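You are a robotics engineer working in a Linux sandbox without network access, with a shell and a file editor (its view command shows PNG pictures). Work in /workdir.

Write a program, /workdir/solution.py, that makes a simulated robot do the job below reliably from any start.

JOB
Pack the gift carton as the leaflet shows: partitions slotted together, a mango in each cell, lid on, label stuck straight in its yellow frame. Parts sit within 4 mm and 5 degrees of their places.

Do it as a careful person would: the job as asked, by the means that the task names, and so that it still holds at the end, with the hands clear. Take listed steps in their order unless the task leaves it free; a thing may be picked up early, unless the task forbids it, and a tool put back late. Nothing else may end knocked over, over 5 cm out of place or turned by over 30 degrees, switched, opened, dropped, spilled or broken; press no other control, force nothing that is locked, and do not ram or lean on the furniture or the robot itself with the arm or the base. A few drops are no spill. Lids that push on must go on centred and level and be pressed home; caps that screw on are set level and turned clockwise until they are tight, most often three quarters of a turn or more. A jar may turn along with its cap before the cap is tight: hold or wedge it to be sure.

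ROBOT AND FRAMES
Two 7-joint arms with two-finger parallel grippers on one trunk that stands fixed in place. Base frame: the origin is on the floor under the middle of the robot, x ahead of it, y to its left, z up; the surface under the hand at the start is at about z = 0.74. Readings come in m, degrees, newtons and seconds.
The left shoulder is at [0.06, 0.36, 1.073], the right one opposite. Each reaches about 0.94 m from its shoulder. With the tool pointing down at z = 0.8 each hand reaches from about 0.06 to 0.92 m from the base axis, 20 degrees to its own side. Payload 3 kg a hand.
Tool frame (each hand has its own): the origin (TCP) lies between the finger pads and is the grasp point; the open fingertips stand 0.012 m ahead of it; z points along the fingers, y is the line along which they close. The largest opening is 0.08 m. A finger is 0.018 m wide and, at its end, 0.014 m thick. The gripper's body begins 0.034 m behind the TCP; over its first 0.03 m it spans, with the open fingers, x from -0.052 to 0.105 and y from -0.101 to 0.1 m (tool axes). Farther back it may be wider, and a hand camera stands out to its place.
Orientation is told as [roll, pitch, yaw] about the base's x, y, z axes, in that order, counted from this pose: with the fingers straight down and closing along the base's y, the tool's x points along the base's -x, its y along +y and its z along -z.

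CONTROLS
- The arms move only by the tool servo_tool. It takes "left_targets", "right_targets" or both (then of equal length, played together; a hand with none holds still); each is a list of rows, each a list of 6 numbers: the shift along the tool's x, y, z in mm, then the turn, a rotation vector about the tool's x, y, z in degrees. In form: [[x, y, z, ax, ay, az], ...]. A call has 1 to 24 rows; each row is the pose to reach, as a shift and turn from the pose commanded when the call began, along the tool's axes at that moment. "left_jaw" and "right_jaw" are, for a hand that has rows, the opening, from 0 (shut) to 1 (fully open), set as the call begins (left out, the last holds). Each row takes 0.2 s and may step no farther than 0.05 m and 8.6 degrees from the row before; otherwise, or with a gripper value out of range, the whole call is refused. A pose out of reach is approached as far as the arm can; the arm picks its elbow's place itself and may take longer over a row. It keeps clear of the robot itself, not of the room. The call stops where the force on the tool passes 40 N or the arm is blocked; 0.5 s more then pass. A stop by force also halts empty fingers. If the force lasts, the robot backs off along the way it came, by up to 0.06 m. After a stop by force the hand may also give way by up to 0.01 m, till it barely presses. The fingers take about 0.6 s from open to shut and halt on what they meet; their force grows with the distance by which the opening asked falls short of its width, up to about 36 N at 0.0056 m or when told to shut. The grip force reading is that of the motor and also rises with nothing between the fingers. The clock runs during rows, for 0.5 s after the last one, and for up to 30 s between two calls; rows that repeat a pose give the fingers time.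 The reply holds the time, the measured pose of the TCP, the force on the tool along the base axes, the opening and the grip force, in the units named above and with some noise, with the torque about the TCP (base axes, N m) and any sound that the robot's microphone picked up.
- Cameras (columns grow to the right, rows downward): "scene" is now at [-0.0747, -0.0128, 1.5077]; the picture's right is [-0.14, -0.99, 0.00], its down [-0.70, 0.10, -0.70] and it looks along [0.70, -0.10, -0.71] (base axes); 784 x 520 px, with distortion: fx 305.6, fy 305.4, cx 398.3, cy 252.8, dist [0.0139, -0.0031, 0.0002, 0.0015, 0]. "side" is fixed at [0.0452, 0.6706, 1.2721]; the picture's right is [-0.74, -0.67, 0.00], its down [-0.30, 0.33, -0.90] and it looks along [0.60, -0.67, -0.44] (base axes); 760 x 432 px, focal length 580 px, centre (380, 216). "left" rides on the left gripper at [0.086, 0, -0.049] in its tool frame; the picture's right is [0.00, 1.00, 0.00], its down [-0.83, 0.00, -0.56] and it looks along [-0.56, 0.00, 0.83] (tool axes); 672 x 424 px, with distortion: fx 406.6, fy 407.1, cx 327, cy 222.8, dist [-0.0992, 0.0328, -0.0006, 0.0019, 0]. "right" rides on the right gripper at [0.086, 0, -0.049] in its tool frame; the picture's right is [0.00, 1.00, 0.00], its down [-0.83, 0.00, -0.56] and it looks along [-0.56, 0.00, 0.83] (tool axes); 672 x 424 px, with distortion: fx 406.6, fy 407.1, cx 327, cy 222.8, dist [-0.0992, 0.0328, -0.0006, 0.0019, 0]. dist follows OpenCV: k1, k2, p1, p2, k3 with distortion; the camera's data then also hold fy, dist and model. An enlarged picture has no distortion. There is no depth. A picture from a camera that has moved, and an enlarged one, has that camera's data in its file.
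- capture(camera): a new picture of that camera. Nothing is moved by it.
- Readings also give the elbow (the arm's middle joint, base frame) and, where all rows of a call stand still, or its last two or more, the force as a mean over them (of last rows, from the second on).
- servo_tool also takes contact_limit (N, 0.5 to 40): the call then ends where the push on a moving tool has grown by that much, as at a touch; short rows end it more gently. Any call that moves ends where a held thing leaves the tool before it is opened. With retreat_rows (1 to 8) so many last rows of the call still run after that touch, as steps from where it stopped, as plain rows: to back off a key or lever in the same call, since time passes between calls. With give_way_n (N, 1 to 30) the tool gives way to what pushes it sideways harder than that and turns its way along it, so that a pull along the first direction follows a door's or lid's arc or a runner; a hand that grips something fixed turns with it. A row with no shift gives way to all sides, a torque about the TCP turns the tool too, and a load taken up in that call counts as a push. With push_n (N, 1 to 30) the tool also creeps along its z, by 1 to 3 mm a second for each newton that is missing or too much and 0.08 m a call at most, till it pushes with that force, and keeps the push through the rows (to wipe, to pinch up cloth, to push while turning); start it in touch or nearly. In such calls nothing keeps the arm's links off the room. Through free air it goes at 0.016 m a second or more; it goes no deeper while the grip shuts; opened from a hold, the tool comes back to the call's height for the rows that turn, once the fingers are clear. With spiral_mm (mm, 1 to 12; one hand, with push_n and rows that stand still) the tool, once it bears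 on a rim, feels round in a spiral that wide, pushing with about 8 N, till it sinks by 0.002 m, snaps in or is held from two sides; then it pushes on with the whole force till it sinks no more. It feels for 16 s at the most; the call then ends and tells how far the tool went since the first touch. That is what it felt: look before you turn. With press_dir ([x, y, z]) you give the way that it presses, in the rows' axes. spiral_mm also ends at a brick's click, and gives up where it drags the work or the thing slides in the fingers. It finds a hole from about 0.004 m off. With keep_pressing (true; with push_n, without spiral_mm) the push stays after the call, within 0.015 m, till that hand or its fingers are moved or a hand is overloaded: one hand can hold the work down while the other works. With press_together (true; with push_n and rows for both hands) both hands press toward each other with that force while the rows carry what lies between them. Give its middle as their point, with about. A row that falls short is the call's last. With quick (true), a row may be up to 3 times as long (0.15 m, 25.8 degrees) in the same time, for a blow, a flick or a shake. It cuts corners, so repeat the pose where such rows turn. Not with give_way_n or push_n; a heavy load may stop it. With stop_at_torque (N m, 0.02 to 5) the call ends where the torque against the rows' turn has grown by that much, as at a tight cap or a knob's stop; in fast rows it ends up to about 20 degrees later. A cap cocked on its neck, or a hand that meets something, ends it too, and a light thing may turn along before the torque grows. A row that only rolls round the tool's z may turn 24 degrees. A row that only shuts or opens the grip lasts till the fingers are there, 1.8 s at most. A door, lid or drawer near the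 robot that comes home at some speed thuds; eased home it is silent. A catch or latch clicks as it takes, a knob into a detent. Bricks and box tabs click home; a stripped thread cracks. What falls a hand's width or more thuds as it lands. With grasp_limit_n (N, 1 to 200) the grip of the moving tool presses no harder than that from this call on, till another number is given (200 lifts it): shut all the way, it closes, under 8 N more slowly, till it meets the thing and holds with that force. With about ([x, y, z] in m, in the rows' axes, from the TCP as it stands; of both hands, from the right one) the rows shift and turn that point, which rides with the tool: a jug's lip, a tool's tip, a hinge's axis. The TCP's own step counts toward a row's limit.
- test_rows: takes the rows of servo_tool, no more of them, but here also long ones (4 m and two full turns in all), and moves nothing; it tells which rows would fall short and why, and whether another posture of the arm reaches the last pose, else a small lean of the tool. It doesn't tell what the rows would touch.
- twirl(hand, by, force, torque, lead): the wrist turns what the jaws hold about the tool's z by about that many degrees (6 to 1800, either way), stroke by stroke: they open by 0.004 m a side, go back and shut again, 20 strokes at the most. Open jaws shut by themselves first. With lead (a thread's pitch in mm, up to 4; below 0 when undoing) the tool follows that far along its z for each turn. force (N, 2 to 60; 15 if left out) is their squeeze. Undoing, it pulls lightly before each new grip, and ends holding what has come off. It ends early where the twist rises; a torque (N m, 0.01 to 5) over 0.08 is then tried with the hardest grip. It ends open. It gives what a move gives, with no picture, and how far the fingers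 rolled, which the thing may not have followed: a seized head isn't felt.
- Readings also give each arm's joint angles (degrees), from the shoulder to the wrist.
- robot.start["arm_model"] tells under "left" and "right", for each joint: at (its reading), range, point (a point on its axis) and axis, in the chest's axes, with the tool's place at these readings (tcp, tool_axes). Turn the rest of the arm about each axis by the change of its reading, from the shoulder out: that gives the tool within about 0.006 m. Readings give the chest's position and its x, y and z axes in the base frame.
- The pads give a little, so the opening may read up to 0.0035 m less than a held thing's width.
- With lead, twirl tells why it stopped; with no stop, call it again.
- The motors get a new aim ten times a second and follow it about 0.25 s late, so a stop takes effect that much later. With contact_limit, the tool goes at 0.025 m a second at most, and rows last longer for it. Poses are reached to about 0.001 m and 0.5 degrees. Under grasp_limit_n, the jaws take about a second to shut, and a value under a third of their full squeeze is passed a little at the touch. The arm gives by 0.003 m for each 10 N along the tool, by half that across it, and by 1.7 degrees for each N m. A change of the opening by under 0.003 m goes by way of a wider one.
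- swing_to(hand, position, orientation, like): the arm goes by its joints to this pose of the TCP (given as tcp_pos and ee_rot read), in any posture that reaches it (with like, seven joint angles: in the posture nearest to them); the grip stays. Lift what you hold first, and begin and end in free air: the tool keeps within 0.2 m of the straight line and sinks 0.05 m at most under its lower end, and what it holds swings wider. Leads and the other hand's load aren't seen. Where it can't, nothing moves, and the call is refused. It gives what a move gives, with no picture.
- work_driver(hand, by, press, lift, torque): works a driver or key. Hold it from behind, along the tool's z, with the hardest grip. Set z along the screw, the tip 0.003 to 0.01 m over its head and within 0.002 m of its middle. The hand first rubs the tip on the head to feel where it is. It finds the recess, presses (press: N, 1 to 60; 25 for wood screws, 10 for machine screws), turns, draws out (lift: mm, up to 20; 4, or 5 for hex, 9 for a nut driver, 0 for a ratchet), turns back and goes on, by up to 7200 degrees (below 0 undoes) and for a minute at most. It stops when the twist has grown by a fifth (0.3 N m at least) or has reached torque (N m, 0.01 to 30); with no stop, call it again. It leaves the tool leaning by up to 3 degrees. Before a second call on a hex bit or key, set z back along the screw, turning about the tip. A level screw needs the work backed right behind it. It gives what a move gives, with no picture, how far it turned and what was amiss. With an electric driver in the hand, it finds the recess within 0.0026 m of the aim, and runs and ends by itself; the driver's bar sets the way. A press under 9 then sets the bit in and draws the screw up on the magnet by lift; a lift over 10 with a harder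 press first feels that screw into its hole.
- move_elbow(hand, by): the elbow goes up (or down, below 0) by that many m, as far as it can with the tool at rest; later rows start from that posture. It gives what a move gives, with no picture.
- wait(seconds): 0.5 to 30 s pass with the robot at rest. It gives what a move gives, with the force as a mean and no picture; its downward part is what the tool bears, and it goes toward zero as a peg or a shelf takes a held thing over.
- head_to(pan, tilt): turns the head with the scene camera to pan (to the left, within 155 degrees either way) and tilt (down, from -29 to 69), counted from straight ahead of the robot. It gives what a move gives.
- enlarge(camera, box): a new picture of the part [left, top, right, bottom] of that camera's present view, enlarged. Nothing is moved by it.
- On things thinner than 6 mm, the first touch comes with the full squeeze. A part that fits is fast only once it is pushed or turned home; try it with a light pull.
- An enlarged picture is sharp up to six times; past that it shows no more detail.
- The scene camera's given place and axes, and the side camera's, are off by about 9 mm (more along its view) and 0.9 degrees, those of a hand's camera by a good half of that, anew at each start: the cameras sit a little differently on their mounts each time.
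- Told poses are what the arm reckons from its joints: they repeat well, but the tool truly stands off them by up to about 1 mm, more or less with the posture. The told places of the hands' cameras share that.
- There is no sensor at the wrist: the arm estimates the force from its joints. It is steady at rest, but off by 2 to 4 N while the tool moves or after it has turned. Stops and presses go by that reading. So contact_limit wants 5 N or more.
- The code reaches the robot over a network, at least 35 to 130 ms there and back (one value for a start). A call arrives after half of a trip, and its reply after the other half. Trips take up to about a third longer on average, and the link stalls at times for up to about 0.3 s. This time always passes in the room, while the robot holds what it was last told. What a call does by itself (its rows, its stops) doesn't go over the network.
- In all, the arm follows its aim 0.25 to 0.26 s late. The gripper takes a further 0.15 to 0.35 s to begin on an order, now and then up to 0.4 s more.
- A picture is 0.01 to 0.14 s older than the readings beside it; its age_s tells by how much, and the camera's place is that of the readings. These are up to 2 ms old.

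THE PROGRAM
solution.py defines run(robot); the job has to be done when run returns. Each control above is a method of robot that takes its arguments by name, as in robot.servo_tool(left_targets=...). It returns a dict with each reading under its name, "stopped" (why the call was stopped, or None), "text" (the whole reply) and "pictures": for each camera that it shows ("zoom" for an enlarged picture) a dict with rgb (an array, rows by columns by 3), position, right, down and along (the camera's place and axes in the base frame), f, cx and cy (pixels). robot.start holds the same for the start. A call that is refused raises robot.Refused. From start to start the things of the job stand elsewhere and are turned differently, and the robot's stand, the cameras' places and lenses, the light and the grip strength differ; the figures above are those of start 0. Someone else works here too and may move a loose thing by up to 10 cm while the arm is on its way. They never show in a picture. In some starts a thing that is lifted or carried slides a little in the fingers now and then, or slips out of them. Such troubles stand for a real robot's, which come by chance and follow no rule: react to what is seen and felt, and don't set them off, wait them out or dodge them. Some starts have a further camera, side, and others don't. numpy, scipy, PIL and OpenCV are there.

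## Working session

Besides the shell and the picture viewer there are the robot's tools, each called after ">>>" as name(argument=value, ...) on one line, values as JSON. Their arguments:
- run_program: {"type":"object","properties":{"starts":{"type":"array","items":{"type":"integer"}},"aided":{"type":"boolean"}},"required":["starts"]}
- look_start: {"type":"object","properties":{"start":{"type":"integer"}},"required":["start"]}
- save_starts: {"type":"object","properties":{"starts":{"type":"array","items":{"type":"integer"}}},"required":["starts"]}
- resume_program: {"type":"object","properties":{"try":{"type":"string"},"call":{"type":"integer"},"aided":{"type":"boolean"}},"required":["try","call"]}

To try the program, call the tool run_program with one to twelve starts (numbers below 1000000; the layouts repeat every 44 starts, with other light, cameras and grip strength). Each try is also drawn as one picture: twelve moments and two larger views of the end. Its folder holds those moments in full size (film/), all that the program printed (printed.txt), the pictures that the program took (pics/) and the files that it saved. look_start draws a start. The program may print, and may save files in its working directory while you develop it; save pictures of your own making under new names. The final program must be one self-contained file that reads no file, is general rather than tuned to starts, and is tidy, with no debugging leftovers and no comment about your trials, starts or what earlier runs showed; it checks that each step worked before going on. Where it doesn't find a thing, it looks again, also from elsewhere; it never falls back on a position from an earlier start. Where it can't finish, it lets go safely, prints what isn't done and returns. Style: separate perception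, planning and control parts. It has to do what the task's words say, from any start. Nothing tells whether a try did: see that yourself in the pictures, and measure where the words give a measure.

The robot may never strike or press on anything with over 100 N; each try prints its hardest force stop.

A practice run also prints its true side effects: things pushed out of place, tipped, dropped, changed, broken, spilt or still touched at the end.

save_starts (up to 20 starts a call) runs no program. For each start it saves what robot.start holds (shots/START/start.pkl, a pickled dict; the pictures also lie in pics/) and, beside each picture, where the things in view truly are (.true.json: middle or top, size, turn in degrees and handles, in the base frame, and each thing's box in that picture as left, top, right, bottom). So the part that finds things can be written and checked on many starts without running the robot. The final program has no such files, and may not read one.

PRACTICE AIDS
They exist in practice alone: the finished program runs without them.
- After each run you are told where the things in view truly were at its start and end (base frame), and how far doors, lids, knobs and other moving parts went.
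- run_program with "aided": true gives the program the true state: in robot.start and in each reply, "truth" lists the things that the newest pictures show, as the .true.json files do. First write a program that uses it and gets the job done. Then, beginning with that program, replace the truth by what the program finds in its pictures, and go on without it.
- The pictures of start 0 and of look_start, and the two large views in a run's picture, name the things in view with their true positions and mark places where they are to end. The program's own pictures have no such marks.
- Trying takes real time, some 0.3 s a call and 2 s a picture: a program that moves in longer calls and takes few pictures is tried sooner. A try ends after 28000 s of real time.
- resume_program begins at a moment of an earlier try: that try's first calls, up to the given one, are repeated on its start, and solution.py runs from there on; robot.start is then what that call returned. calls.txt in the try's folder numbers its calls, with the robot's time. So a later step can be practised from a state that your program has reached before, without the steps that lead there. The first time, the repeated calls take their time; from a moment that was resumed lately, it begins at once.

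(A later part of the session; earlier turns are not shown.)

```bash
cd /workdir; ls; wc -l src/*.py; cat build.sh
```

```text
build.sh
dev
last.sh
mont.py
pics
runs
shots
solution.py
src
start0
  121 src/a_head.py
  255 src/b_vision.py
  111 src/c_mango.py
   72 src/d_partition.py
  151 src/d_stray.py
   79 src/e_lid.py
  256 src/g_plan.py
  516 src/h_control.py
 1561 total
#!/bin/bash
# usage: build.sh            -> final;  build.sh dev [extra.py] -> with logging
cd /workdir; cat src/*.py > solution.py
if [ "$1" = dev ]; then cat dev/log.py $2 >> solution.py; fi
python -c "import ast;ast.parse(open('solution.py').read())" && wc -l solution.py
```

```bash
cd /workdir; cat src/a_head.py src/b_vision.py
```

```text
"""Packs the gift carton: partitions, six mangoes, lid, label.

The file has four parts: the measures of the things, perception (pictures in, poses out),
planning (poses in, tool poses out) and control (the only part that talks to the robot).
Lengths are in metres and angles in degrees unless a name says otherwise.
"""
import copy
import itertools
import math
from typing import NamedTuple

import cv2
import numpy as np
from scipy import ndimage
from scipy.optimize import least_squares
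from scipy.spatial.transform import Rotation

# ======================================================================================
# Measures of the things and of the robot
# ======================================================================================

TABLE_Z = 0.740
BOARD_Z = 0.748

CARTON_SIZE = (0.252, 0.237)    # outer rim; x runs along the two-slot partition
RIM_Z = 0.810
FLOOR_Z = 0.752
CELLS = [(x, y) for x in (0.083, 0.0, -0.083) for y in (-0.058, 0.058)]

TWO_SLOT, ONE_SLOT = 0.244, 0.229    # lengths of the partitions
PARTITION_HEIGHT = 0.052
PARTITION_THICKNESS = 0.003
SLOT_OFFSET = 0.0415            # of each slot from the middle of the two-slot partition

MANGO_SIZE = (0.098, 0.055)
MANGO_RISE = 0.025              # of its middle over what it lies on
MANGO_CENTROID = 0.003          # from its middle toward the stem

LID_SIZE = (0.261, 0.246)       # x runs from the frame to the handle, y along the handle
LID_DEPTH = 0.029
CLOSED_Z = 0.813                # the lid's top when it is home
HANDLE_RISE = 0.016             # of the grip on the handle over the lid's top
FRAME_SIZE = (0.0588, 0.0848)   # middle of the yellow line
FRAME_OFFSET = -0.066           # along the lid's x

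LABEL_SIZE = (0.044, 0.070)     # x points to the red band, y to the overhanging tab
LABEL_Z = 0.8085                # on its stand
LABEL_FREE = 0.054              # how far it should stand out of the fingertips

FINGERTIP = 0.012               # ahead of the TCP
FULL_OPENING = 0.08
CAMERA_IN_TOOL = np.array([0.086, 0.0, -0.049])
SHOULDERS = {"left": np.array([0.06, 0.36, 1.073]), "right": np.array([0.06, -0.36, 1.073])}

X, Y, UP = np.eye(3)
RED, GREEN, BLUE = range(3)


def turn(vector):
    """Rotation matrix for a rotation vector in degrees."""
    return Rotation.from_rotvec(np.array(vector, float), degrees=True).as_matrix()


def wrap(angle, period=360.0):
    return (angle + period / 2) % period - period / 2


def unit(vector):
    return vector / np.linalg.norm(vector, axis=-1, keepdims=True)


def at_height(point, z):
    return np.array([point[0], point[1], z])


def apart(first, second):
    """Horizontal distance between two points."""
    return math.hypot(first[0] - second[0], first[1] - second[1])


class Pose(NamedTuple):
    """A place and its axes (columns)."""
    at: np.ndarray
    axes: np.ndarray

    @classmethod
    def level(cls, at, yaw=0.0):
        return cls(np.array(at, float), turn(UP * yaw))

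    @property
    def yaw(self):
        return math.degrees(math.atan2(self.axes[1, 0], self.axes[0, 0]))

    @property
    def tilt(self):
        return math.degrees(math.acos(min(1.0, abs(self.axes[2, 2]))))

    def point(self, local):
        return self.at + np.asarray(local, float) @ self.axes.T

    def local(self, point):
        return (np.asarray(point, float) - self.at) @ self.axes

    def then(self, other):
        return Pose(self.point(other.at), self.axes @ other.axes)

    def inverse(self):
        return Pose(self.local(np.zeros(3)), self.axes.T)

    def shifted(self, offset):
        return Pose(self.at + offset, self.axes)

    def nudged(self, change, pivot=np.zeros(3)):
        """Moved by change[:3] (mm) and turned by change[3:] (degrees) about pivot, all in its own frame."""
        axes = turn(change[3:])
        return self.then(Pose(np.asarray(change[:3], float) / 1000 + pivot - axes @ pivot, axes))


def level_at(pose, z):
    return Pose.level(at_height(pose.at, z), pose.yaw)


# ======================================================================================
# Perception: pictures, edges and rectangles
# ======================================================================================

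class View:
    """A picture and its camera; mount (mm, degrees) corrects the camera's told place."""

    def __init__(self, picture, mount=np.zeros(6)):
        self.rgb = np.asarray(picture["rgb"], np.float32)
        left, _, right = np.linalg.svd(
            np.array([picture["right"], picture["down"], picture["along"]], float).T)
        self.told = Pose(np.array(picture["position"], float), left @ right)
        self.camera = self.told.nudged(mount)
        self.focal = np.array([picture["f"], picture.get("fy", picture["f"])], float)
        self.centre = np.array([picture["cx"], picture["cy"]], float)
        self.distortion = np.array(picture.get("dist", np.zeros(5)), float)

    def mounted(self, mount):
        other = copy.copy(self)
        other.camera = self.told.nudged(mount)
        return other

    def project(self, points):
        """Pixels of base-frame points; those far outside the view land off the picture."""
        local = self.camera.local(points)
        x, y = np.moveaxis(np.clip(local[..., :2] / np.maximum(local[..., 2:], 1e-4), -1.2, 1.2), -1, 0)
        k1, k2, p1, p2, k3 = self.distortion
        r2 = x * x + y * y
        radial = 1 + r2 * (k1 + r2 * (k2 + r2 * k3))
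        bent = np.stack([x * radial + 2 * p1 * x * y + p2 * (r2 + 2 * x * x),
                         y * radial + 2 * p2 * x * y + p1 * (r2 + 2 * y * y)], -1)
        return bent * self.focal + self.centre

    def on_level(self, point, z):
        """Where the line of sight through a point meets the height z."""
        sight = point - self.camera.at
        return self.camera.at + sight * (z - self.camera.at[2]) / sight[2]

    def overhead(self, image, pose, half, cell):
        """The image redrawn on the pose's xy plane (rows along x); unseen cells are NaN."""
        xs, ys = (cell * np.arange(-round(h / cell), round(h / cell) + 1) for h in half)
        grid = np.stack([*np.meshgrid(xs, ys, indexing="ij"), np.zeros((len(xs), len(ys)))], -1)
        return sample(image, self.project(pose.point(grid)))

    @property
    def red(self):
        """Card and paper are much redder than the green print and the dark board."""
        return np.ascontiguousarray(self.rgb[..., RED])


def sample(image, pixels):
    pixels = pixels.astype(np.float32)
    return cv2.remap(image, pixels[..., 0], pixels[..., 1], cv2.INTER_LINEAR,
                     borderMode=cv2.BORDER_CONSTANT, borderValue=(math.nan,) * 3)


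class Outline(NamedTuple):
    """Points on a thing's straight edges, in its own frame.

    With no line_width the edges are steps, brighter inside than outside; else they are
    the middles of bright lines of that width.
    """
    points: np.ndarray
    along: np.ndarray
    outward: np.ndarray
    line_width: float = 0.0
    channel: int = RED

    @classmethod
    def of(cls, edges, spacing, line_width=0.0, channel=RED):
        """From (start, end, outward) triples."""
        rows = []
        for start, end, outward in np.array(edges, float):
            count = max(3, round(np.linalg.norm(end - start) / spacing))
            rows += [(start + (end - start) * share, unit(end - start), outward)
                     for share in np.linspace(0, 1, count + 2)[1:-1]]
        return cls(*np.moveaxis(np.array(rows), 1, 0), line_width, channel)

    @classmethod
    def rectangle(cls, size, spacing, line_width=0.0, middle=(0.0, 0.0, 0.0)):
        half = np.array([*size, 0.0]) / 2
        return cls.of([(middle + (out - side) * half, middle + (out + side) * half, out)
                       for out, side in ((X, Y), (-X, Y), (Y, X), (-Y, X))], spacing, line_width)

    def only(self, keep):
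        return self._replace(points=self.points[keep], along=self.along[keep], outward=self.outward[keep])


def trace_edges(view, outline, pose, reach):
    """Looks for the outline within reach pixels of where the pose puts it.

    Returns the pixels found, the edges' normals there, and masks of the points that are
    in the picture and of those at which an edge shows.
    """
    pixels = view.project(pose.point(outline.points))
    along = unit(view.project(pose.point(outline.points + 0.0005 * outline.along)) - pixels + 1e-9)
    normals = along[:, ::-1] * [1, -1]
    per_mm = np.sum((view.project(pose.point(outline.points + 0.001 * outline.outward)) - pixels) * normals, 1)
    normals *= np.where(per_mm < 0, -1, 1)[:, None]
    blur = max(1.0, 400 * outline.line_width * np.median(np.abs(per_mm)))
    steps = np.arange(-2 * round(reach + 3 * blur), 2 * round(reach + 3 * blur) + 1) / 2
    strip = pixels[:, None] + normals[:, None] * steps[:, None]
    image = np.ascontiguousarray(view.rgb[..., outline.channel])
    profile = np.mean([sample(image, strip + k * along[:, None]) for k in (-2, -1, 0, 1, 2)], 0)
    in_view = np.isfinite(profile).all(1)
    profile = np.nan_to_num(profile)
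    order = 2 if outline.line_width else 1
    response = -ndimage.gaussian_filter1d(profile, 2 * blur, order=order, mode="nearest") * (2 * blur) ** order
    best = np.argmax(response * np.clip(1.5 - np.abs(steps) / reach, 0, 1) * (np.abs(steps) <= reach), 1)
    best = np.clip(best, 1, len(steps) - 2)
    before, peak, after = (response[np.arange(len(best)), best + k] for k in (-1, 0, 1))
    shows = in_view & (peak >= np.maximum(before, after)) & (peak > 0.6 + 0.03 * profile.mean(1))
    offsets = steps[best] + 0.25 * (after - before) / np.maximum(2 * peak - before - after, 1e-6)
    return pixels + normals * offsets[:, None], normals, in_view, shows


def fit_edges(arrange, spread, reaches=(8, 4, 2)):
    """Finds the change of parameters that best lays outlines on the edges in pictures.

    arrange(change) lists (view, outline, pose) triples; spread is each parameter's prior
    uncertainty, 0 for a fixed one. Returns the change and, for each triple, the share of
    its visible points that lie on an edge.
    """
    spread = np.array(spread, float)
    free = spread > 0

    def expand(values):
        change = np.zeros(len(spread))
        change[free] = values[:-1]
        return change

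    def misses(values, traces):
        # The last value is how far blur makes bright things swell, in pixels.
        return [np.sum((view.project(pose.point(outline.points)) - found) * normals, 1)[shows]
                + (0.0 if outline.line_width else values[-1])
                for (view, outline, pose), (found, normals, _, shows) in zip(arrange(expand(values)), traces)]

    def costs(values, traces, scale):
        miss = np.concatenate(misses(values, traces)) / scale
        return np.r_[np.sign(miss) * np.sqrt(np.log1p(miss ** 2)), values / np.r_[spread[free], 0.15]]

    values = np.zeros(free.sum() + 1)
    for reach in reaches:
        traces = [trace_edges(*triple, reach) for triple in arrange(expand(values))]
        values = least_squares(costs, values, args=(traces, reach / 4), max_nfev=20).x
    support = [np.sum(np.abs(miss) < 1.0) / max(trace[2].sum(), len(trace[2]) / 3)
               for miss, trace in zip(misses(values, traces), traces)]
    return expand(values), support


def fit_pose(views, outline, pose, spread, reaches=(8, 4, 2)):
    """The pose refined on the views, and its support in the worst of them."""
    change, support = fit_edges(lambda change: [(view, outline, pose.nudged(change)) for view in views],
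                                spread, reaches)
    return pose.nudged(change), min(support)


def find_rectangle(view, image, size, near, radius, yaws, cell, contrast, thin=0.0):
    """Searches the level of near, within radius, for a rectangle brighter than its surround.

    thin (0 to 1) is how much it counts that the border is also brighter than the inside.
    Returns the best pose and a score from 0 to 1.
    """
    half = np.round(np.array(size) / 2 / cell).astype(int)
    span = radius + math.hypot(*size) / 2
    blur = max(0.6, 0.35 * cell * view.focal[0] / np.linalg.norm(near - view.camera.at))
    top = view.overhead(cv2.GaussianBlur(image, (0, 0), blur), Pose.level(near), (span, span), cell)
    middle = len(top) // 2
    steps = np.arange(len(top)) - middle
    within = np.hypot(*np.meshgrid(steps, steps)) * cell <= radius
    best = (0.0, Pose.level(near))
    for yaw in yaws:
        turned = cv2.warpAffine(top, cv2.getRotationMatrix2D((middle, middle), -yaw, 1), top.shape,
                                borderValue=math.nan)
        score = np.zeros_like(turned)
        for axis, side in itertools.product((0, 1), (1, -1)):
            outer, inner = (ndimage.uniform_filter1d(np.nan_to_num(turned - np.roll(turned, shift, axis)),
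                                                     5, 1 - axis) / contrast for shift in (-2 * side, 2 * side))
            edge = (1 - thin) * np.clip(outer, 0, 1) + thin * np.clip(np.minimum(outer, inner), 0, 1)
            edge = ndimage.maximum_filter1d(edge, 3, axis)
            edge = ndimage.uniform_filter1d(edge, 2 * half[1 - axis] + 1, 1 - axis)
            score += np.roll(np.sqrt(np.maximum(edge, 0)), -side * half[axis], axis) / 4
        score = cv2.blur(score, (3, 3)) ** 2 * within
        row, column = np.unravel_index(np.argmax(score), score.shape)
        if score[row, column] > best[0]:
            place = Pose.level(near, yaw).point([(row - middle) * cell, (column - middle) * cell, 0])
            best = (float(score[row, column]), Pose.level(place, yaw))
    return best[1], best[0]


# ======================================================================================
# Perception: the things
# ======================================================================================

RIM = Outline.rectangle(CARTON_SIZE, 0.006)
FRAME = Outline.rectangle(FRAME_SIZE, 0.003, 0.002, FRAME_OFFSET * X)
LABEL = Outline.rectangle(LABEL_SIZE, 0.002)
LABEL_CLEAR_OF_STAND = LABEL.only((LABEL.points[:, 1] > 0.014) | (LABEL.outward[:, 0] > 0))
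ON_LEVEL = (10, 10, 0, 0, 0, 5)     # spread of a pose that can only slide and turn on its level


def find_carton(view, near, radius=0.15, calibrated=True):
    """Pose of the rim's middle, or None."""
    fits = []
    for error in (0.0,) if calibrated else (0.0, -0.007, 0.007, -0.014, 0.014):
        rough, _ = find_rectangle(view, np.log(view.red + 10), np.subtract(CARTON_SIZE, 0.003),
                                  at_height(near, RIM_Z + error), radius, np.arange(-45, 45, 1.5), 0.002, 0.25, 0.7)
        fits.append(fit_pose([view], RIM, rough, ON_LEVEL if calibrated else (10, 10, 8, 1, 1, 5)))
        if fits[-1][1] > 0.9:
            break
    pose, support = max(fits, key=lambda fit: fit[1])
    return pose if support > 0.7 else None


def recheck_carton(view, carton):
    """Follows the carton from where it was last seen; None if it is not in this view."""
    pose, support = fit_pose([view], RIM, carton, ON_LEVEL)
    return pose if support > 0.65 else find_carton(view, carton.at)


def carton_stays(view, carton):
    """Whether a close view shows both a long and a short piece of the rim where the pose has them."""
    found, normals, _, shows = trace_edges(view, RIM, carton, 12)
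    points = carton.point(RIM.points)
    misses = np.abs(np.sum((view.project(points) - found) * normals, 1))
    close = shows & (misses * view.camera.local(points)[:, 2] / view.focal[0] < 0.0012)
    return all(np.sum(close & (RIM.outward[:, axis] != 0)) >= 7 for axis in (0, 1))


def calibrate_mount(views):
    """The hand camera's true mount and the carton's pose, from (view, rough carton pose) pairs at several yaws.

    One view may be left out; None if the others still disagree.
    """
    choices = [views, *itertools.combinations(views, len(views) - 1)]
    return next(filter(None, (fit_mount(choice) for choice in choices if len(choice) >= 4)), None)


def fit_mount(views):
    start = Pose.level(at_height(np.mean([pose.at for _, pose in views], 0), RIM_Z), views[0][1].yaw)
    seen = [view.project(pose.point(RIM.points)) for view, pose in views]
    spread = np.r_[[6] * 3, [0.8] * 3, ON_LEVEL]

    def arrange(change):
        return [(view.mounted(change[:6]), RIM, start.nudged(change[6:])) for view, _ in views]

    def costs(scaled):
        return np.concatenate([scaled] + [(view.project(pose.point(RIM.points)) - pixels)[::10].ravel()
                                          for (view, _, pose), pixels in zip(arrange(scaled * spread), seen)])

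    rough = least_squares(costs, np.zeros(12), loss="soft_l1").x * spread
    change, support = fit_edges(lambda change: arrange(rough + change), spread, (4, 2, 2))
    change += rough
    return (change[:6], start.nudged(change[6:])) if min(support) > 0.6 else None
```

```bash
cd /workdir; cat src/c_mango.py src/d_partition.py src/d_stray.py src/e_lid.py
```

```text
def is_grey(colours):
    return colours.min(-1) > 0.76 * colours.max(-1)


def is_orange(colours):
    red, green, blue = np.moveaxis(colours, -1, 0)
    return (green - blue > 0.33 * red) & (green < 0.96 * red) & (red > 50)


def find_mangoes(view, near, radius, z=BOARD_Z + MANGO_RISE):
    """Rough poses of the mangoes within radius: a white net with an orange tip beside it."""
    cell = 0.002
    origin = Pose.level(at_height(near, z))
    top = np.nan_to_num(view.overhead(view.rgb, origin, (radius + 0.06,) * 2, cell / 2))
    palest = top.min(-1) + 1
    filled = ndimage.grey_closing(palest, 9)
    white = is_grey(top) & (palest > 0.62 * ndimage.maximum_filter(palest, 61))
    fruit = is_orange(top)
    net, holes, tip = (ndimage.uniform_filter(image.astype(np.float32), size)[::2, ::2] for image, size in
                       ((white, 41), (palest < 0.8 * filled, 31), (fruit, 11)))
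    net = ndimage.gaussian_filter(net, 3) * np.clip(holes / 0.1, 0, 1)
    body = ndimage.uniform_filter(ndimage.grey_closing(white | fruit, 7).astype(np.float32), 7)[::2, ::2]
    yaws = np.arange(0, 180, 10)
    scores = []
    for yaw in yaws:
        def at(image, along, across):
            shift = turn(UP * yaw)[:2, :2] @ [along, across] / cell
            return np.roll(image, -np.round(shift).astype(int), (0, 1))

        tips = [np.maximum(at(tip, side * 0.037, 0), at(tip, side * 0.045, 0)) for side in (1, -1)]
        inside = np.mean([at(body, x, y) for x in (-0.018, 0.018) for y in (-0.018, 0.018)], 0)
        beside = np.mean([at(body, x, y) for x in (-0.018, 0.018) for y in (-0.038, 0.038)], 0)
        scores.append(net * (0.7 * np.maximum(*tips) + 0.3 * np.minimum(*tips)) * inside * (1 - beside))
    scores = ndimage.uniform_filter(np.array(scores), 3, mode="wrap")
    best = scores.max(0)
    found = []
    for row, column in np.argwhere((best > 0.3) & (best == ndimage.maximum_filter(best, 37))):
        offset = np.array([row - len(best) // 2, column - len(best) // 2, 0]) * cell
        if np.linalg.norm(offset) <= radius:
            found.append(Pose.level(origin.point(offset), yaws[np.argmax(scores[:, row, column])]))
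    return found


def outline_mango(view, rough):
    """Centroid of a mango seen from about above, x toward its fat stem end; None if no whole outline shows."""
    cell = 0.0005
    angles = np.radians(np.arange(0, 360, 5))
    rays = np.stack([np.cos(angles), np.sin(angles), 0 * angles], 1)
    radii = 1 / np.linalg.norm(rays[:, :2] / MANGO_SIZE * 2, axis=1)
    pose = rough
    for reach in (0.014, 0.009, 0.007):
        top = view.overhead(view.red, pose, (0.07, 0.05), cell)
        unseen = np.isnan(top)
        top = np.where(unseen, np.nan, np.log(ndimage.grey_closing(np.nan_to_num(top), 9) + 20))
        steps = np.arange(-reach, reach, cell)
        strip = rays[:, None, :2] * (radii[:, None] + steps)[..., None] / cell + np.array(top.shape) // 2
        drop = -ndimage.gaussian_filter1d(np.nan_to_num(np.gradient(sample(top, strip[..., ::-1]), axis=1)), 1.5)
        edge = smoothest_path(np.minimum(drop, 0.1), 0.006)
        border = rays * (radii + steps[edge])[:, None]
        moments = cv2.moments(border[:, :2].astype(np.float32) * 1000)
        middle = np.array([moments["m10"], moments["m01"], 0]) / moments["m00"]
        yaw = math.degrees(math.atan2(2 * moments["mu11"], moments["mu20"] - moments["mu02"])) / 2
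        pose = pose.nudged([*middle, 0, 0, yaw])
    size = np.ptp(border[:, :2], axis=0) / MANGO_SIZE
    if np.mean(drop[np.arange(len(edge)), edge] > 0.015) < 0.85 or not np.all(np.abs(size - 1.05) < 0.2):
        return None
    return pose if moments["nu30"] < 0 else pose.nudged([0, 0, 0, 0, 0, 180])


def smoothest_path(gain, cost):
    """For each row of a closed ring, the column that gains most less cost for each step aside."""
    columns = np.arange(gain.shape[1])
    aside = cost * np.abs(columns[:, None] - columns)
    total, sources = np.zeros(len(columns)), []
    for row in np.tile(gain, (3, 1)):
        sources.append(np.argmax(total - aside, 1))
        total = row + np.max(total - aside, 1)
    path = [np.argmax(total)]
    for source in sources[:0:-1]:
        path.append(source[path[-1]])
    return np.array(path[::-1][len(gain):2 * len(gain)])


def cross_sights(views, points):
    """Where two views' lines of sight through their points cross, and by how much they miss."""
    ways = [unit(point - view.camera.at) for view, point in zip(views, points)]
    lengths = np.linalg.lstsq(np.transpose([ways[0], -ways[1]]), points[1] - points[0], rcond=None)[0]
    first, second = (point + length * way for point, length, way in zip(points, lengths, ways))
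    return (first + second) / 2, np.linalg.norm(first - second)


def holds_mango(view, cell):
    """Whether a net shows at the top of a cell."""
    top = view.overhead(view.rgb, cell.shifted(UP * (0.8 * MANGO_RISE)), (0.016, 0.022), 0.001)
    return is_grey(np.nan_to_num(top)).mean() > 0.5


def covers_walls(view, walls):
    """The middle of whatever net or fruit lies across the given top edges, or None."""
    colours = np.nan_to_num(sample(view.rgb, view.project(walls[None])))[0]
    covered = is_grey(colours) & (colours[:, BLUE] > 1.15 * np.median(colours[:, BLUE]))
    return walls[covered].mean(0) if covered.sum() >= 8 else None


def is_bare(view, spot, half):
    """Whether nothing lies on the patch of table round spot."""
    top = view.overhead(cv2.blur(np.log(view.rgb + 20), (3, 3)), spot, half, 0.002)
    steps = [np.abs(np.diff(top, axis=axis)).max(-1) for axis in (0, 1)]
    return all(np.mean(step < 0.1) > 0.99 for step in steps)


def partition_corner(length):
    """The edge between a standing partition's top and the end face that its x points to."""
    x, y = length / 2, PARTITION_THICKNESS / 2
    return Outline.of([((x, -y / 2, 0), (x, y / 2, 0), X)], 0.0003, channel=BLUE)


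def partition_top(length):
    x, y = length / 2, PARTITION_THICKNESS / 2
    return Outline.of([((-x, side * y, 0), (x, side * y, 0), side * Y) for side in (1, -1)], 0.006)


def find_partitions(view, near, radius, yaw, z=BOARD_Z + PARTITION_HEIGHT):
    """(pose of the top's middle, length) of each partition that stands within radius, about along yaw."""
    cell = 0.0007
    half = (radius + TWO_SLOT / 2, radius)
    origins = [Pose.level(at_height(near, z), yaw + change) for change in np.arange(-6, 6.1, 0.5)]
    scores = []
    for origin in origins:
        top = ndimage.uniform_filter(np.log(np.nan_to_num(view.overhead(view.red, origin, half, cell)) + 10), (5, 2))
        ridge = np.clip((top - np.maximum(np.roll(top, 5, 1), np.roll(top, -5, 1))) / 0.3, -0.5, 1)
        scores.append(ndimage.uniform_filter(ridge, (round(ONE_SLOT / cell), 2), mode="constant"))
    scores = np.array(scores)
    found = []
    while scores.max() > 0.7:
        index, row, column = np.unravel_index(np.argmax(scores), scores.shape)
        scores[:, :, max(0, column - 20):column + 20] = 0
        pose = origins[index].then(Pose.level(np.array([row, column, 0]) * cell - [*half, 0]))
        if pose.local(view.camera.at)[0] < 0:
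            pose = pose.nudged([0, 0, 0, 0, 0, 180])
        pose, _ = fit_pose([view], partition_top(ONE_SLOT), pose, (0, 2, 0, 0, 0, 1), (3, 2))
        colours = np.nan_to_num(view.overhead(view.rgb, pose, (0.15, cell), cell)).mean(1) + 1
        red, _, blue = np.median(colours, 0)
        line = colours[:, RED] / red
        rise = ndimage.gaussian_filter1d(line, 1.5, order=1)[:100]
        far_end = np.argmax(rise)
        notches = 1 - line / ndimage.grey_closing(line, 15)
        slots = [far_end + round((TWO_SLOT / 2 + side * SLOT_OFFSET) / cell) for side in (1, -1)]
        length = TWO_SLOT if min(notches[slot - 6:slot + 7].max() for slot in slots) > 0.12 else ONE_SLOT
        if rise[far_end] > 0.03 and 0.4 < blue / red < 0.85:
            found.append((pose.then(Pose.level(X * (far_end * cell - 0.15 + length / 2))), length))
    return found


def refine_partition(view, pose, length):
    """The standing partition seen from above its gripped end; None if it is not there."""
    pose, support = fit_pose([view], partition_top(length), pose, (0, 3, 0, 0, 0, 1), (12, 6, 3))
    return locate_corner(view, pose, length) if support > 0.45 else None


def locate_corner(view, pose, length, sideways=0.0, reach=20):
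    """The pose slid along its x (and up to sideways mm across) to where the corner shows, or None."""
    fits = [fit_pose([view], partition_corner(length), pose.nudged([0, across, 0, 0, 0, 0]),
                     (8, 0, 0, 0, 0, 0), (reach, 4)) for across in np.arange(-sideways, sideways + 0.1, 0.5)]
    best = max(support for _, support in fits)
    good = [fit for fit, support in fits if support == best]
    return good[len(good) // 2] if best > 0.5 else None


def stands_at(view, seat, length):
    """Whether the view shows a partition's top edge at its seat in the carton."""
    line = Outline.of([(-0.45 * length * X, 0.45 * length * X, Y)], 0.004, PARTITION_THICKNESS)
    pose, support = fit_pose([view], line, seat, (0, 2, 0, 0, 0, 1), (4, 2))
    return support > 0.6 and np.abs(seat.local(pose.point(line.points))[:, 1]).max() < 0.003


def corner_shows(view, pose, length):
    """Whether the colour steps, one way or the other, within 3 mm of where the pose has the corner."""
    line = view.overhead(np.log(view.rgb + 10), pose.then(Pose.level(X * length / 2)), (0.006, 0.0006), 0.0001)
    sharp, soft = (ndimage.gaussian_filter1d(np.nan_to_num(line).mean(1), blur, 0, order=1) for blur in (3, 15))
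    return np.linalg.norm(sharp - soft, axis=1)[30:-30].max() > 0.012


def straight_edges(view):
    """Lines of sight through both ends of each long straight edge in the picture."""
    lens = np.array([[view.focal[0], 0, view.centre[0]], [0, view.focal[1], view.centre[1]], [0, 0, 1]])
    light = cv2.undistort(np.sqrt(view.red / view.red.max()) * 255, lens, view.distortion)
    ends = cv2.createLineSegmentDetector(quant=1.0).detect(light.astype(np.uint8))[0]
    ends = np.zeros((0, 2, 2)) if ends is None else ends.reshape(-1, 2, 2)
    ends = ends[np.linalg.norm(ends[:, 0] - ends[:, 1], axis=1) > 45]
    return np.dstack([(ends - view.centre) / view.focal, np.ones(ends.shape[:2])]) @ view.camera.axes.T


def edges_in_space(views):
    """End points of the edges, not too steep and low over the table, that two of the views may share."""
    found = []
    for pair in itertools.combinations([(view.camera.at, straight_edges(view)) for view in views], 2):
        (eye, sights), (other_eye, other_sights) = pair
        sights, other_sights = np.broadcast_arrays(sights[:, None], other_sights[None])
        plane, other_plane = (unit(np.cross(s[..., 0, :], s[..., 1, :])) for s in (sights, other_sights))
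        way = np.cross(plane, other_plane)
        ends = np.concatenate([
            a + s * ((p @ (b - a))[..., None] / np.einsum("...ij,...j->...i", s, p))[..., None]
            for a, b, s, p in ((eye, other_eye, sights, other_plane), (other_eye, eye, other_sights, plane))], 2)
        along = np.einsum("...ij,...j->...i", ends, unit(way))
        shared = (np.minimum(along[..., :2].max(-1), along[..., 2:].max(-1))
                  - np.maximum(along[..., :2].min(-1), along[..., 2:].min(-1)))
        keep = ((np.linalg.norm(way, axis=-1) > 0.15) & (np.abs(unit(way)[..., 2]) < 0.6) & (shared > 0.04)
                & (np.ptp(along, axis=-1) < TWO_SLOT + 0.01)
                & np.all((ends[..., 2] > TABLE_Z - 0.004) & (ends[..., 2] < RIM_Z + 0.07), -1))
        found += [points[[np.argmin(order), np.argmax(order)]] for points, order in zip(ends[keep], along[keep])]
    return np.reshape(found, (-1, 2, 3))


class EdgeEvidence:
    """How well lines in space lie on edges, of either sense, in several views; known lines count for nothing."""

    def __init__(self, views, known=()):
        self.views, self.tensors = views, []
        for view in views:
            light = cv2.GaussianBlur(np.log(view.rgb + 15), (0, 0), 0.9)
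            down, right = np.gradient(light, axis=(0, 1))
            unknown = np.ones(view.red.shape, np.uint8)
            for start, end in known:
                cv2.polylines(unknown, [np.round(view.project(np.linspace(start, end, 12))).astype(np.int32)], False, 0, 8)
            products = [(a * b).mean(-1) * unknown for a, b in ((right, right), (right, down), (down, down))]
            self.tensors.append(cv2.GaussianBlur(np.dstack(products), (0, 0), 1.3))

    def support(self, starts, ends, count):
        """From 0 to 1 for each line."""
        points = starts[:, None] + (ends - starts)[:, None] * np.linspace(0.02, 0.98, count)[:, None]
        scores = []
        for view, tensor in zip(self.views, self.tensors):
            pixels = view.project(points)
            x, y = np.moveaxis(unit(np.gradient(pixels, axis=1) + 1e-9), -1, 0)
            xx, xy, yy = np.moveaxis(sample(tensor, pixels), -1, 0)
            across, along = y * y * xx - 2 * x * y * xy + x * x * yy, x * x * xx + 2 * x * y * xy + y * y * yy
            step = np.maximum(np.sqrt(np.abs(across)) - 1.5 * np.sqrt(np.abs(along)), 0)
            scores.append(np.nan_to_num(step / (step + 0.015), nan=0.25))
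        return np.mean(scores, (0, 2))

    def of_cards(self, middles, axes, length):
        """The support of each card's four edges; its x runs along it and its z across."""
        along, across = axes[..., 0] * length / 2, axes[..., 2] * PARTITION_HEIGHT / 2
        long, short = ([self.support(middles + side * out - half, middles + side * out + half, count)
                        for side in (1, -1)] for out, half, count in ((across, along, 24), (along, across, 6)))
        return 0.6 * np.sqrt(np.prod(long, 0)) + 0.2 * np.sum(short, 0)


def cards_on_edge(edge, length):
    """Middles and axes of the cards, rolled every way, that have this piece of line in a long edge."""
    along = unit(edge[1] - edge[0])
    level = unit(np.cross(UP, along))
    spare = max(0.0, length - np.linalg.norm(edge[1] - edge[0])) / 2
    rolls, shifts = (grid.reshape(-1, 1) for grid in np.meshgrid(
        np.radians(np.arange(0, 360, 6)), np.linspace(-spare, spare, 2 * math.ceil(spare / 0.012) + 1)))
    across = np.cos(rolls) * level + np.sin(rolls) * np.cross(along, level)
    axes = np.stack([np.broadcast_to(along, across.shape), np.cross(across, along), across], -1)
    return edge.mean(0) + shifts * along + across * PARTITION_HEIGHT / 2, axes


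def settle_card(evidence, middle, axes, length):
    """Shakes the card, less and less, toward the best support; returns its middle's pose and that support."""
    random = np.random.default_rng(0)
    for size in np.geomspace(1, 0.15, 10):
        changes = random.normal(size=(150, 6)) * size * [0.004, 0.001, 0.001, 3, 0.6, 0.6]
        scores = evidence.of_cards(middle + changes[:, :3] @ axes.T, axes @ turn(changes[:, 3:]), length)
        change = changes[np.argsort(scores)[-8:]].mean(0)
        middle, axes = middle + axes @ change[:3], axes @ turn(change[3:])
    return Pose(middle, axes), evidence.of_cards(middle[None], axes[None], length)[0]


def lies_on(edges, lines, tolerance):
    """For each edge, whether both its ends are that close to one of the lines."""
    gaps = np.linalg.norm(np.cross(edges[:, None] - lines[None, :, :1], unit(lines[:, 1:] - lines[:, :1])), axis=-1)
    return (gaps.max(-1) < tolerance).any(1)


def long_edges(top, length):
    return top.point([[[x * length / 2, 0, z] for x in (-1, 1)] for z in (0, -PARTITION_HEIGHT)])


def plain_card_share(views, top, length):
    """How much of a partition's face shows as plain brown card, in the views that face it."""
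    face = top.point([[[x, 0, -z] for x in np.linspace(-0.45, 0.45, 16) * length] for z in (0.012, 0.026, 0.04)])
    shares, weights = [], []
    for view in views:
        colours = sample(cv2.blur(view.rgb, (3, 3)), view.project(face)).reshape(-1, 3) + 1
        colours = colours[np.isfinite(colours[:, RED])]
        if len(colours):
            red, green, blue = colours.T
            brown = (blue < 0.8 * red) & (green < 0.97 * red) & (green > 0.5 * red) & (green - blue < 0.4 * red)
            shares.append(np.mean(brown & (np.abs(np.log(red / np.median(red))) < 0.25)))
            weights.append(len(colours) * unit(top.local(view.camera.at))[1] ** 2)
    return np.average(shares, weights=weights) if shares else 0.0


def slot_support(evidence, top, length):
    """How well the slots show where a partition of that length has them."""
    places, rise = ((-SLOT_OFFSET, SLOT_OFFSET), -0.014) if length == TWO_SLOT else ((0.0,), -0.038)
    flanks = np.array([[x + side * 0.002, 0, rise] for x in places for side in (1, -1)])
    return max(evidence.support(*(top.point(flanks + [shift, 0, z]) for z in (-0.009, 0.009)), 6).mean()
               for shift in np.linspace(-0.004, 0.004, 9))


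def find_loose_partitions(views, known):
    """(pose of the top's middle, length) of each partition that is not on the known lines, however it lies."""
    evidence, edges = EdgeEvidence(views, known), edges_in_space(views)
    support = evidence.support(edges[:, 0], edges[:, 1], 16) if len(edges) else np.zeros(0)
    edges = edges[np.argsort(-support)][:np.sum(support > 0.4)]
    guesses = []
    while len(edges):
        middles, axes = cards_on_edge(edges[0], ONE_SLOT)
        scores = evidence.of_cards(middles, axes, ONE_SLOT)
        for best in np.argsort(-scores)[:20:4]:
            top = Pose(middles[best], axes[best]).then(Pose.level(UP * PARTITION_HEIGHT / 2))
            guesses.append((scores[best] * plain_card_share(views, top, ONE_SLOT), middles[best], axes[best]))
        edges = edges[~lies_on(edges, edges[:1], 0.003)]
    found, tried = [], []
    for score, middle, axes in sorted(guesses, key=lambda guess: -guess[0]):
        if score < 0.25 or len(tried) == 6:
            break
        if any(np.linalg.norm(middle - other) < 0.015 for other in tried):
            continue
        tried.append(middle)
        for length in (ONE_SLOT, TWO_SLOT):
            card, outline = settle_card(evidence, middle, axes, length)
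            tops = [card.nudged([0, 0, 0, flip, 0, 0]).then(Pose.level(UP * PARTITION_HEIGHT / 2)) for flip in (0, 180)]
            slots = [slot_support(evidence, top, length) for top in tops]
            top = tops[np.argmax(slots)]
            found.append((outline, plain_card_share(views, top, length), max(slots), min(slots), top, length))
    return found


def find_lid(view, near, radius, z=BOARD_Z + LID_DEPTH):
    """Pose of the middle of the lid's top, by its yellow frame and band; None if not seen."""
    frame, score = find_rectangle(view, ndimage.maximum_filter(np.log(view.red + 20), 2), FRAME_SIZE,
                                  at_height(near, z), radius, np.arange(0, 180, 4), 0.002, 0.25, 1.0)
    both = [frame.nudged([0, 0, 0, 0, 0, flip]).then(Pose.level(-FRAME_OFFSET * X)) for flip in (0, 180)]
    band = [[0.006 - LID_SIZE[0] / 2, y, 0] for y in np.linspace(-0.11, 0.11, 45) if abs(y) > 0.06]
    lights = [sample(view.red, view.project(lid.point([band]))) for lid in both]
    if score < 0.3 or any(np.isnan(light).all() for light in lights):
        return None
    lid = both[np.argmax([np.nanmedian(light) for light in lights])]
    lid, support = fit_pose([view], FRAME, lid, (10, 10, 15, 3, 3, 5), (6, 3, 2))
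    return lid if support > 0.8 else None


def refine_lid(view, lid):
    lid, support = fit_pose([view], FRAME, lid, (10, 10, 10, 3, 3, 5), (12, 6, 3, 2))
    return lid if support > 0.75 else None


def locate_held_lid(view, lid):
    """The lid in the fingers, where it can only have slid or tipped along the pads; None if unclear."""
    lid, support = fit_pose([view], FRAME, lid, (0.7, 5, 3, 3, 0.7, 0.5), (25, 12, 6, 3))
    return lid if support > 0.5 else None


def find_label(view, near, radius, z, outline):
    """Pose of the label lying flat at the height z; None if not seen."""
    label, score = find_rectangle(view, ndimage.grey_closing(np.log(view.red + 20), 9), np.subtract(LABEL_SIZE, 0.002),
                                  at_height(near, z), radius, np.arange(0, 180, 3), 0.001, 0.3)
    ends = [np.median(np.nan_to_num(view.overhead(view.rgb, label.then(Pose.level(X * side * 0.016)),
                                                  (0.003, 0.03), 0.001)), (0, 1)) + 1 for side in (1, -1)]
    redness = [1 - end[GREEN] / end[RED] for end in ends]
    if score < 0.3 or max(redness) < 0.35 or min(redness) > 0.2:
        return None
    label = label.nudged([0, 0, 0, 0, 0, 180 * np.argmax(redness)])
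    label, support = fit_pose([view], outline, label, (5, 5, 0, 0, 0, 3), (10, 5, 2))
    return label if support > 0.6 else None


class Pinch(NamedTuple):
    """How the label sits in the fingers."""
    free: float         # its length beyond the fingertips
    aside: float        # of the fingers from its middle line
    skew: float         # of the tool about its closing line


def locate_held_label(view, tool, skew):
    """The pinch, from a view of the label's white back; None if it is not in the fingers."""
    tip = tool.then(Pose.level(UP * FINGERTIP))
    label = tip.then(Pose(np.zeros(3), turn(Y * skew) @ turn(-X * 90)))
    outline = LABEL._replace(channel=BLUE).only((LABEL.points[:, 1] < 0.01) | (np.abs(LABEL.points[:, 0]) > 0.013))
    label, support = fit_pose([view], outline, label.shifted(label.axes @ Y * (LABEL_SIZE[1] / 2 - LABEL_FREE)),
                              (3, 6, 1, 4, 1, 4), (16, 8, 4, 2))
    aside, along, _ = label.local(tip.at)
    ahead = tip.axes.T @ -label.axes[:, 1]
    return Pinch(along + LABEL_SIZE[1] / 2, -aside, math.degrees(math.atan2(ahead[0], ahead[2]))) if support > 0.6 else None


def step_up(image, edge, view, length):
    """Where along the pose's y the image brightens most over the whole length of its x, and by how much."""
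    cell, reach = 0.00025, 0.012
    strip = ndimage.grey_opening(np.nan_to_num(view.overhead(image, edge, (length / 2, reach), cell)), (1, 13))
    rise = np.percentile(ndimage.gaussian_filter(strip, (2, 1.5), order=(0, 1)), 20, axis=0)
    return np.argmax(rise) * cell - reach, rise.max()


def locate_landed_label(view, lid):
    """The pose, relative to its place, of a label whose free end is down on the lid; None if unclear."""
    lid, support = fit_pose([view], FRAME.only(FRAME.points[:, 1] < 0), lid, ON_LEVEL, (24, 12, 6, 3))
    place = lid.then(Pose.level([FRAME_OFFSET, 0, 0.0005]))
    white = np.minimum(view.red, view.rgb[..., BLUE])
    ends = [place.then(Pose.level([-0.006, -LABEL_SIZE[1] / 2, 0], yaw)) for yaw in np.arange(-6, 6.1, 0.5)]
    (y, clear), end = max(((step_up(white, end, view, 0.026), end) for end in ends), key=lambda fit: fit[0][1])
    side = end.then(Pose.level([0.006 - LABEL_SIZE[0] / 2, y + 0.004, 0], -90))
    x, side_clear = step_up(white, side, view, 0.005)
    label = end.then(Pose.level([0.006 + x, y + LABEL_SIZE[1] / 2, 0]))
    return place.inverse().then(label) if support > 0.4 and min(clear, side_clear) > 2 else None
```

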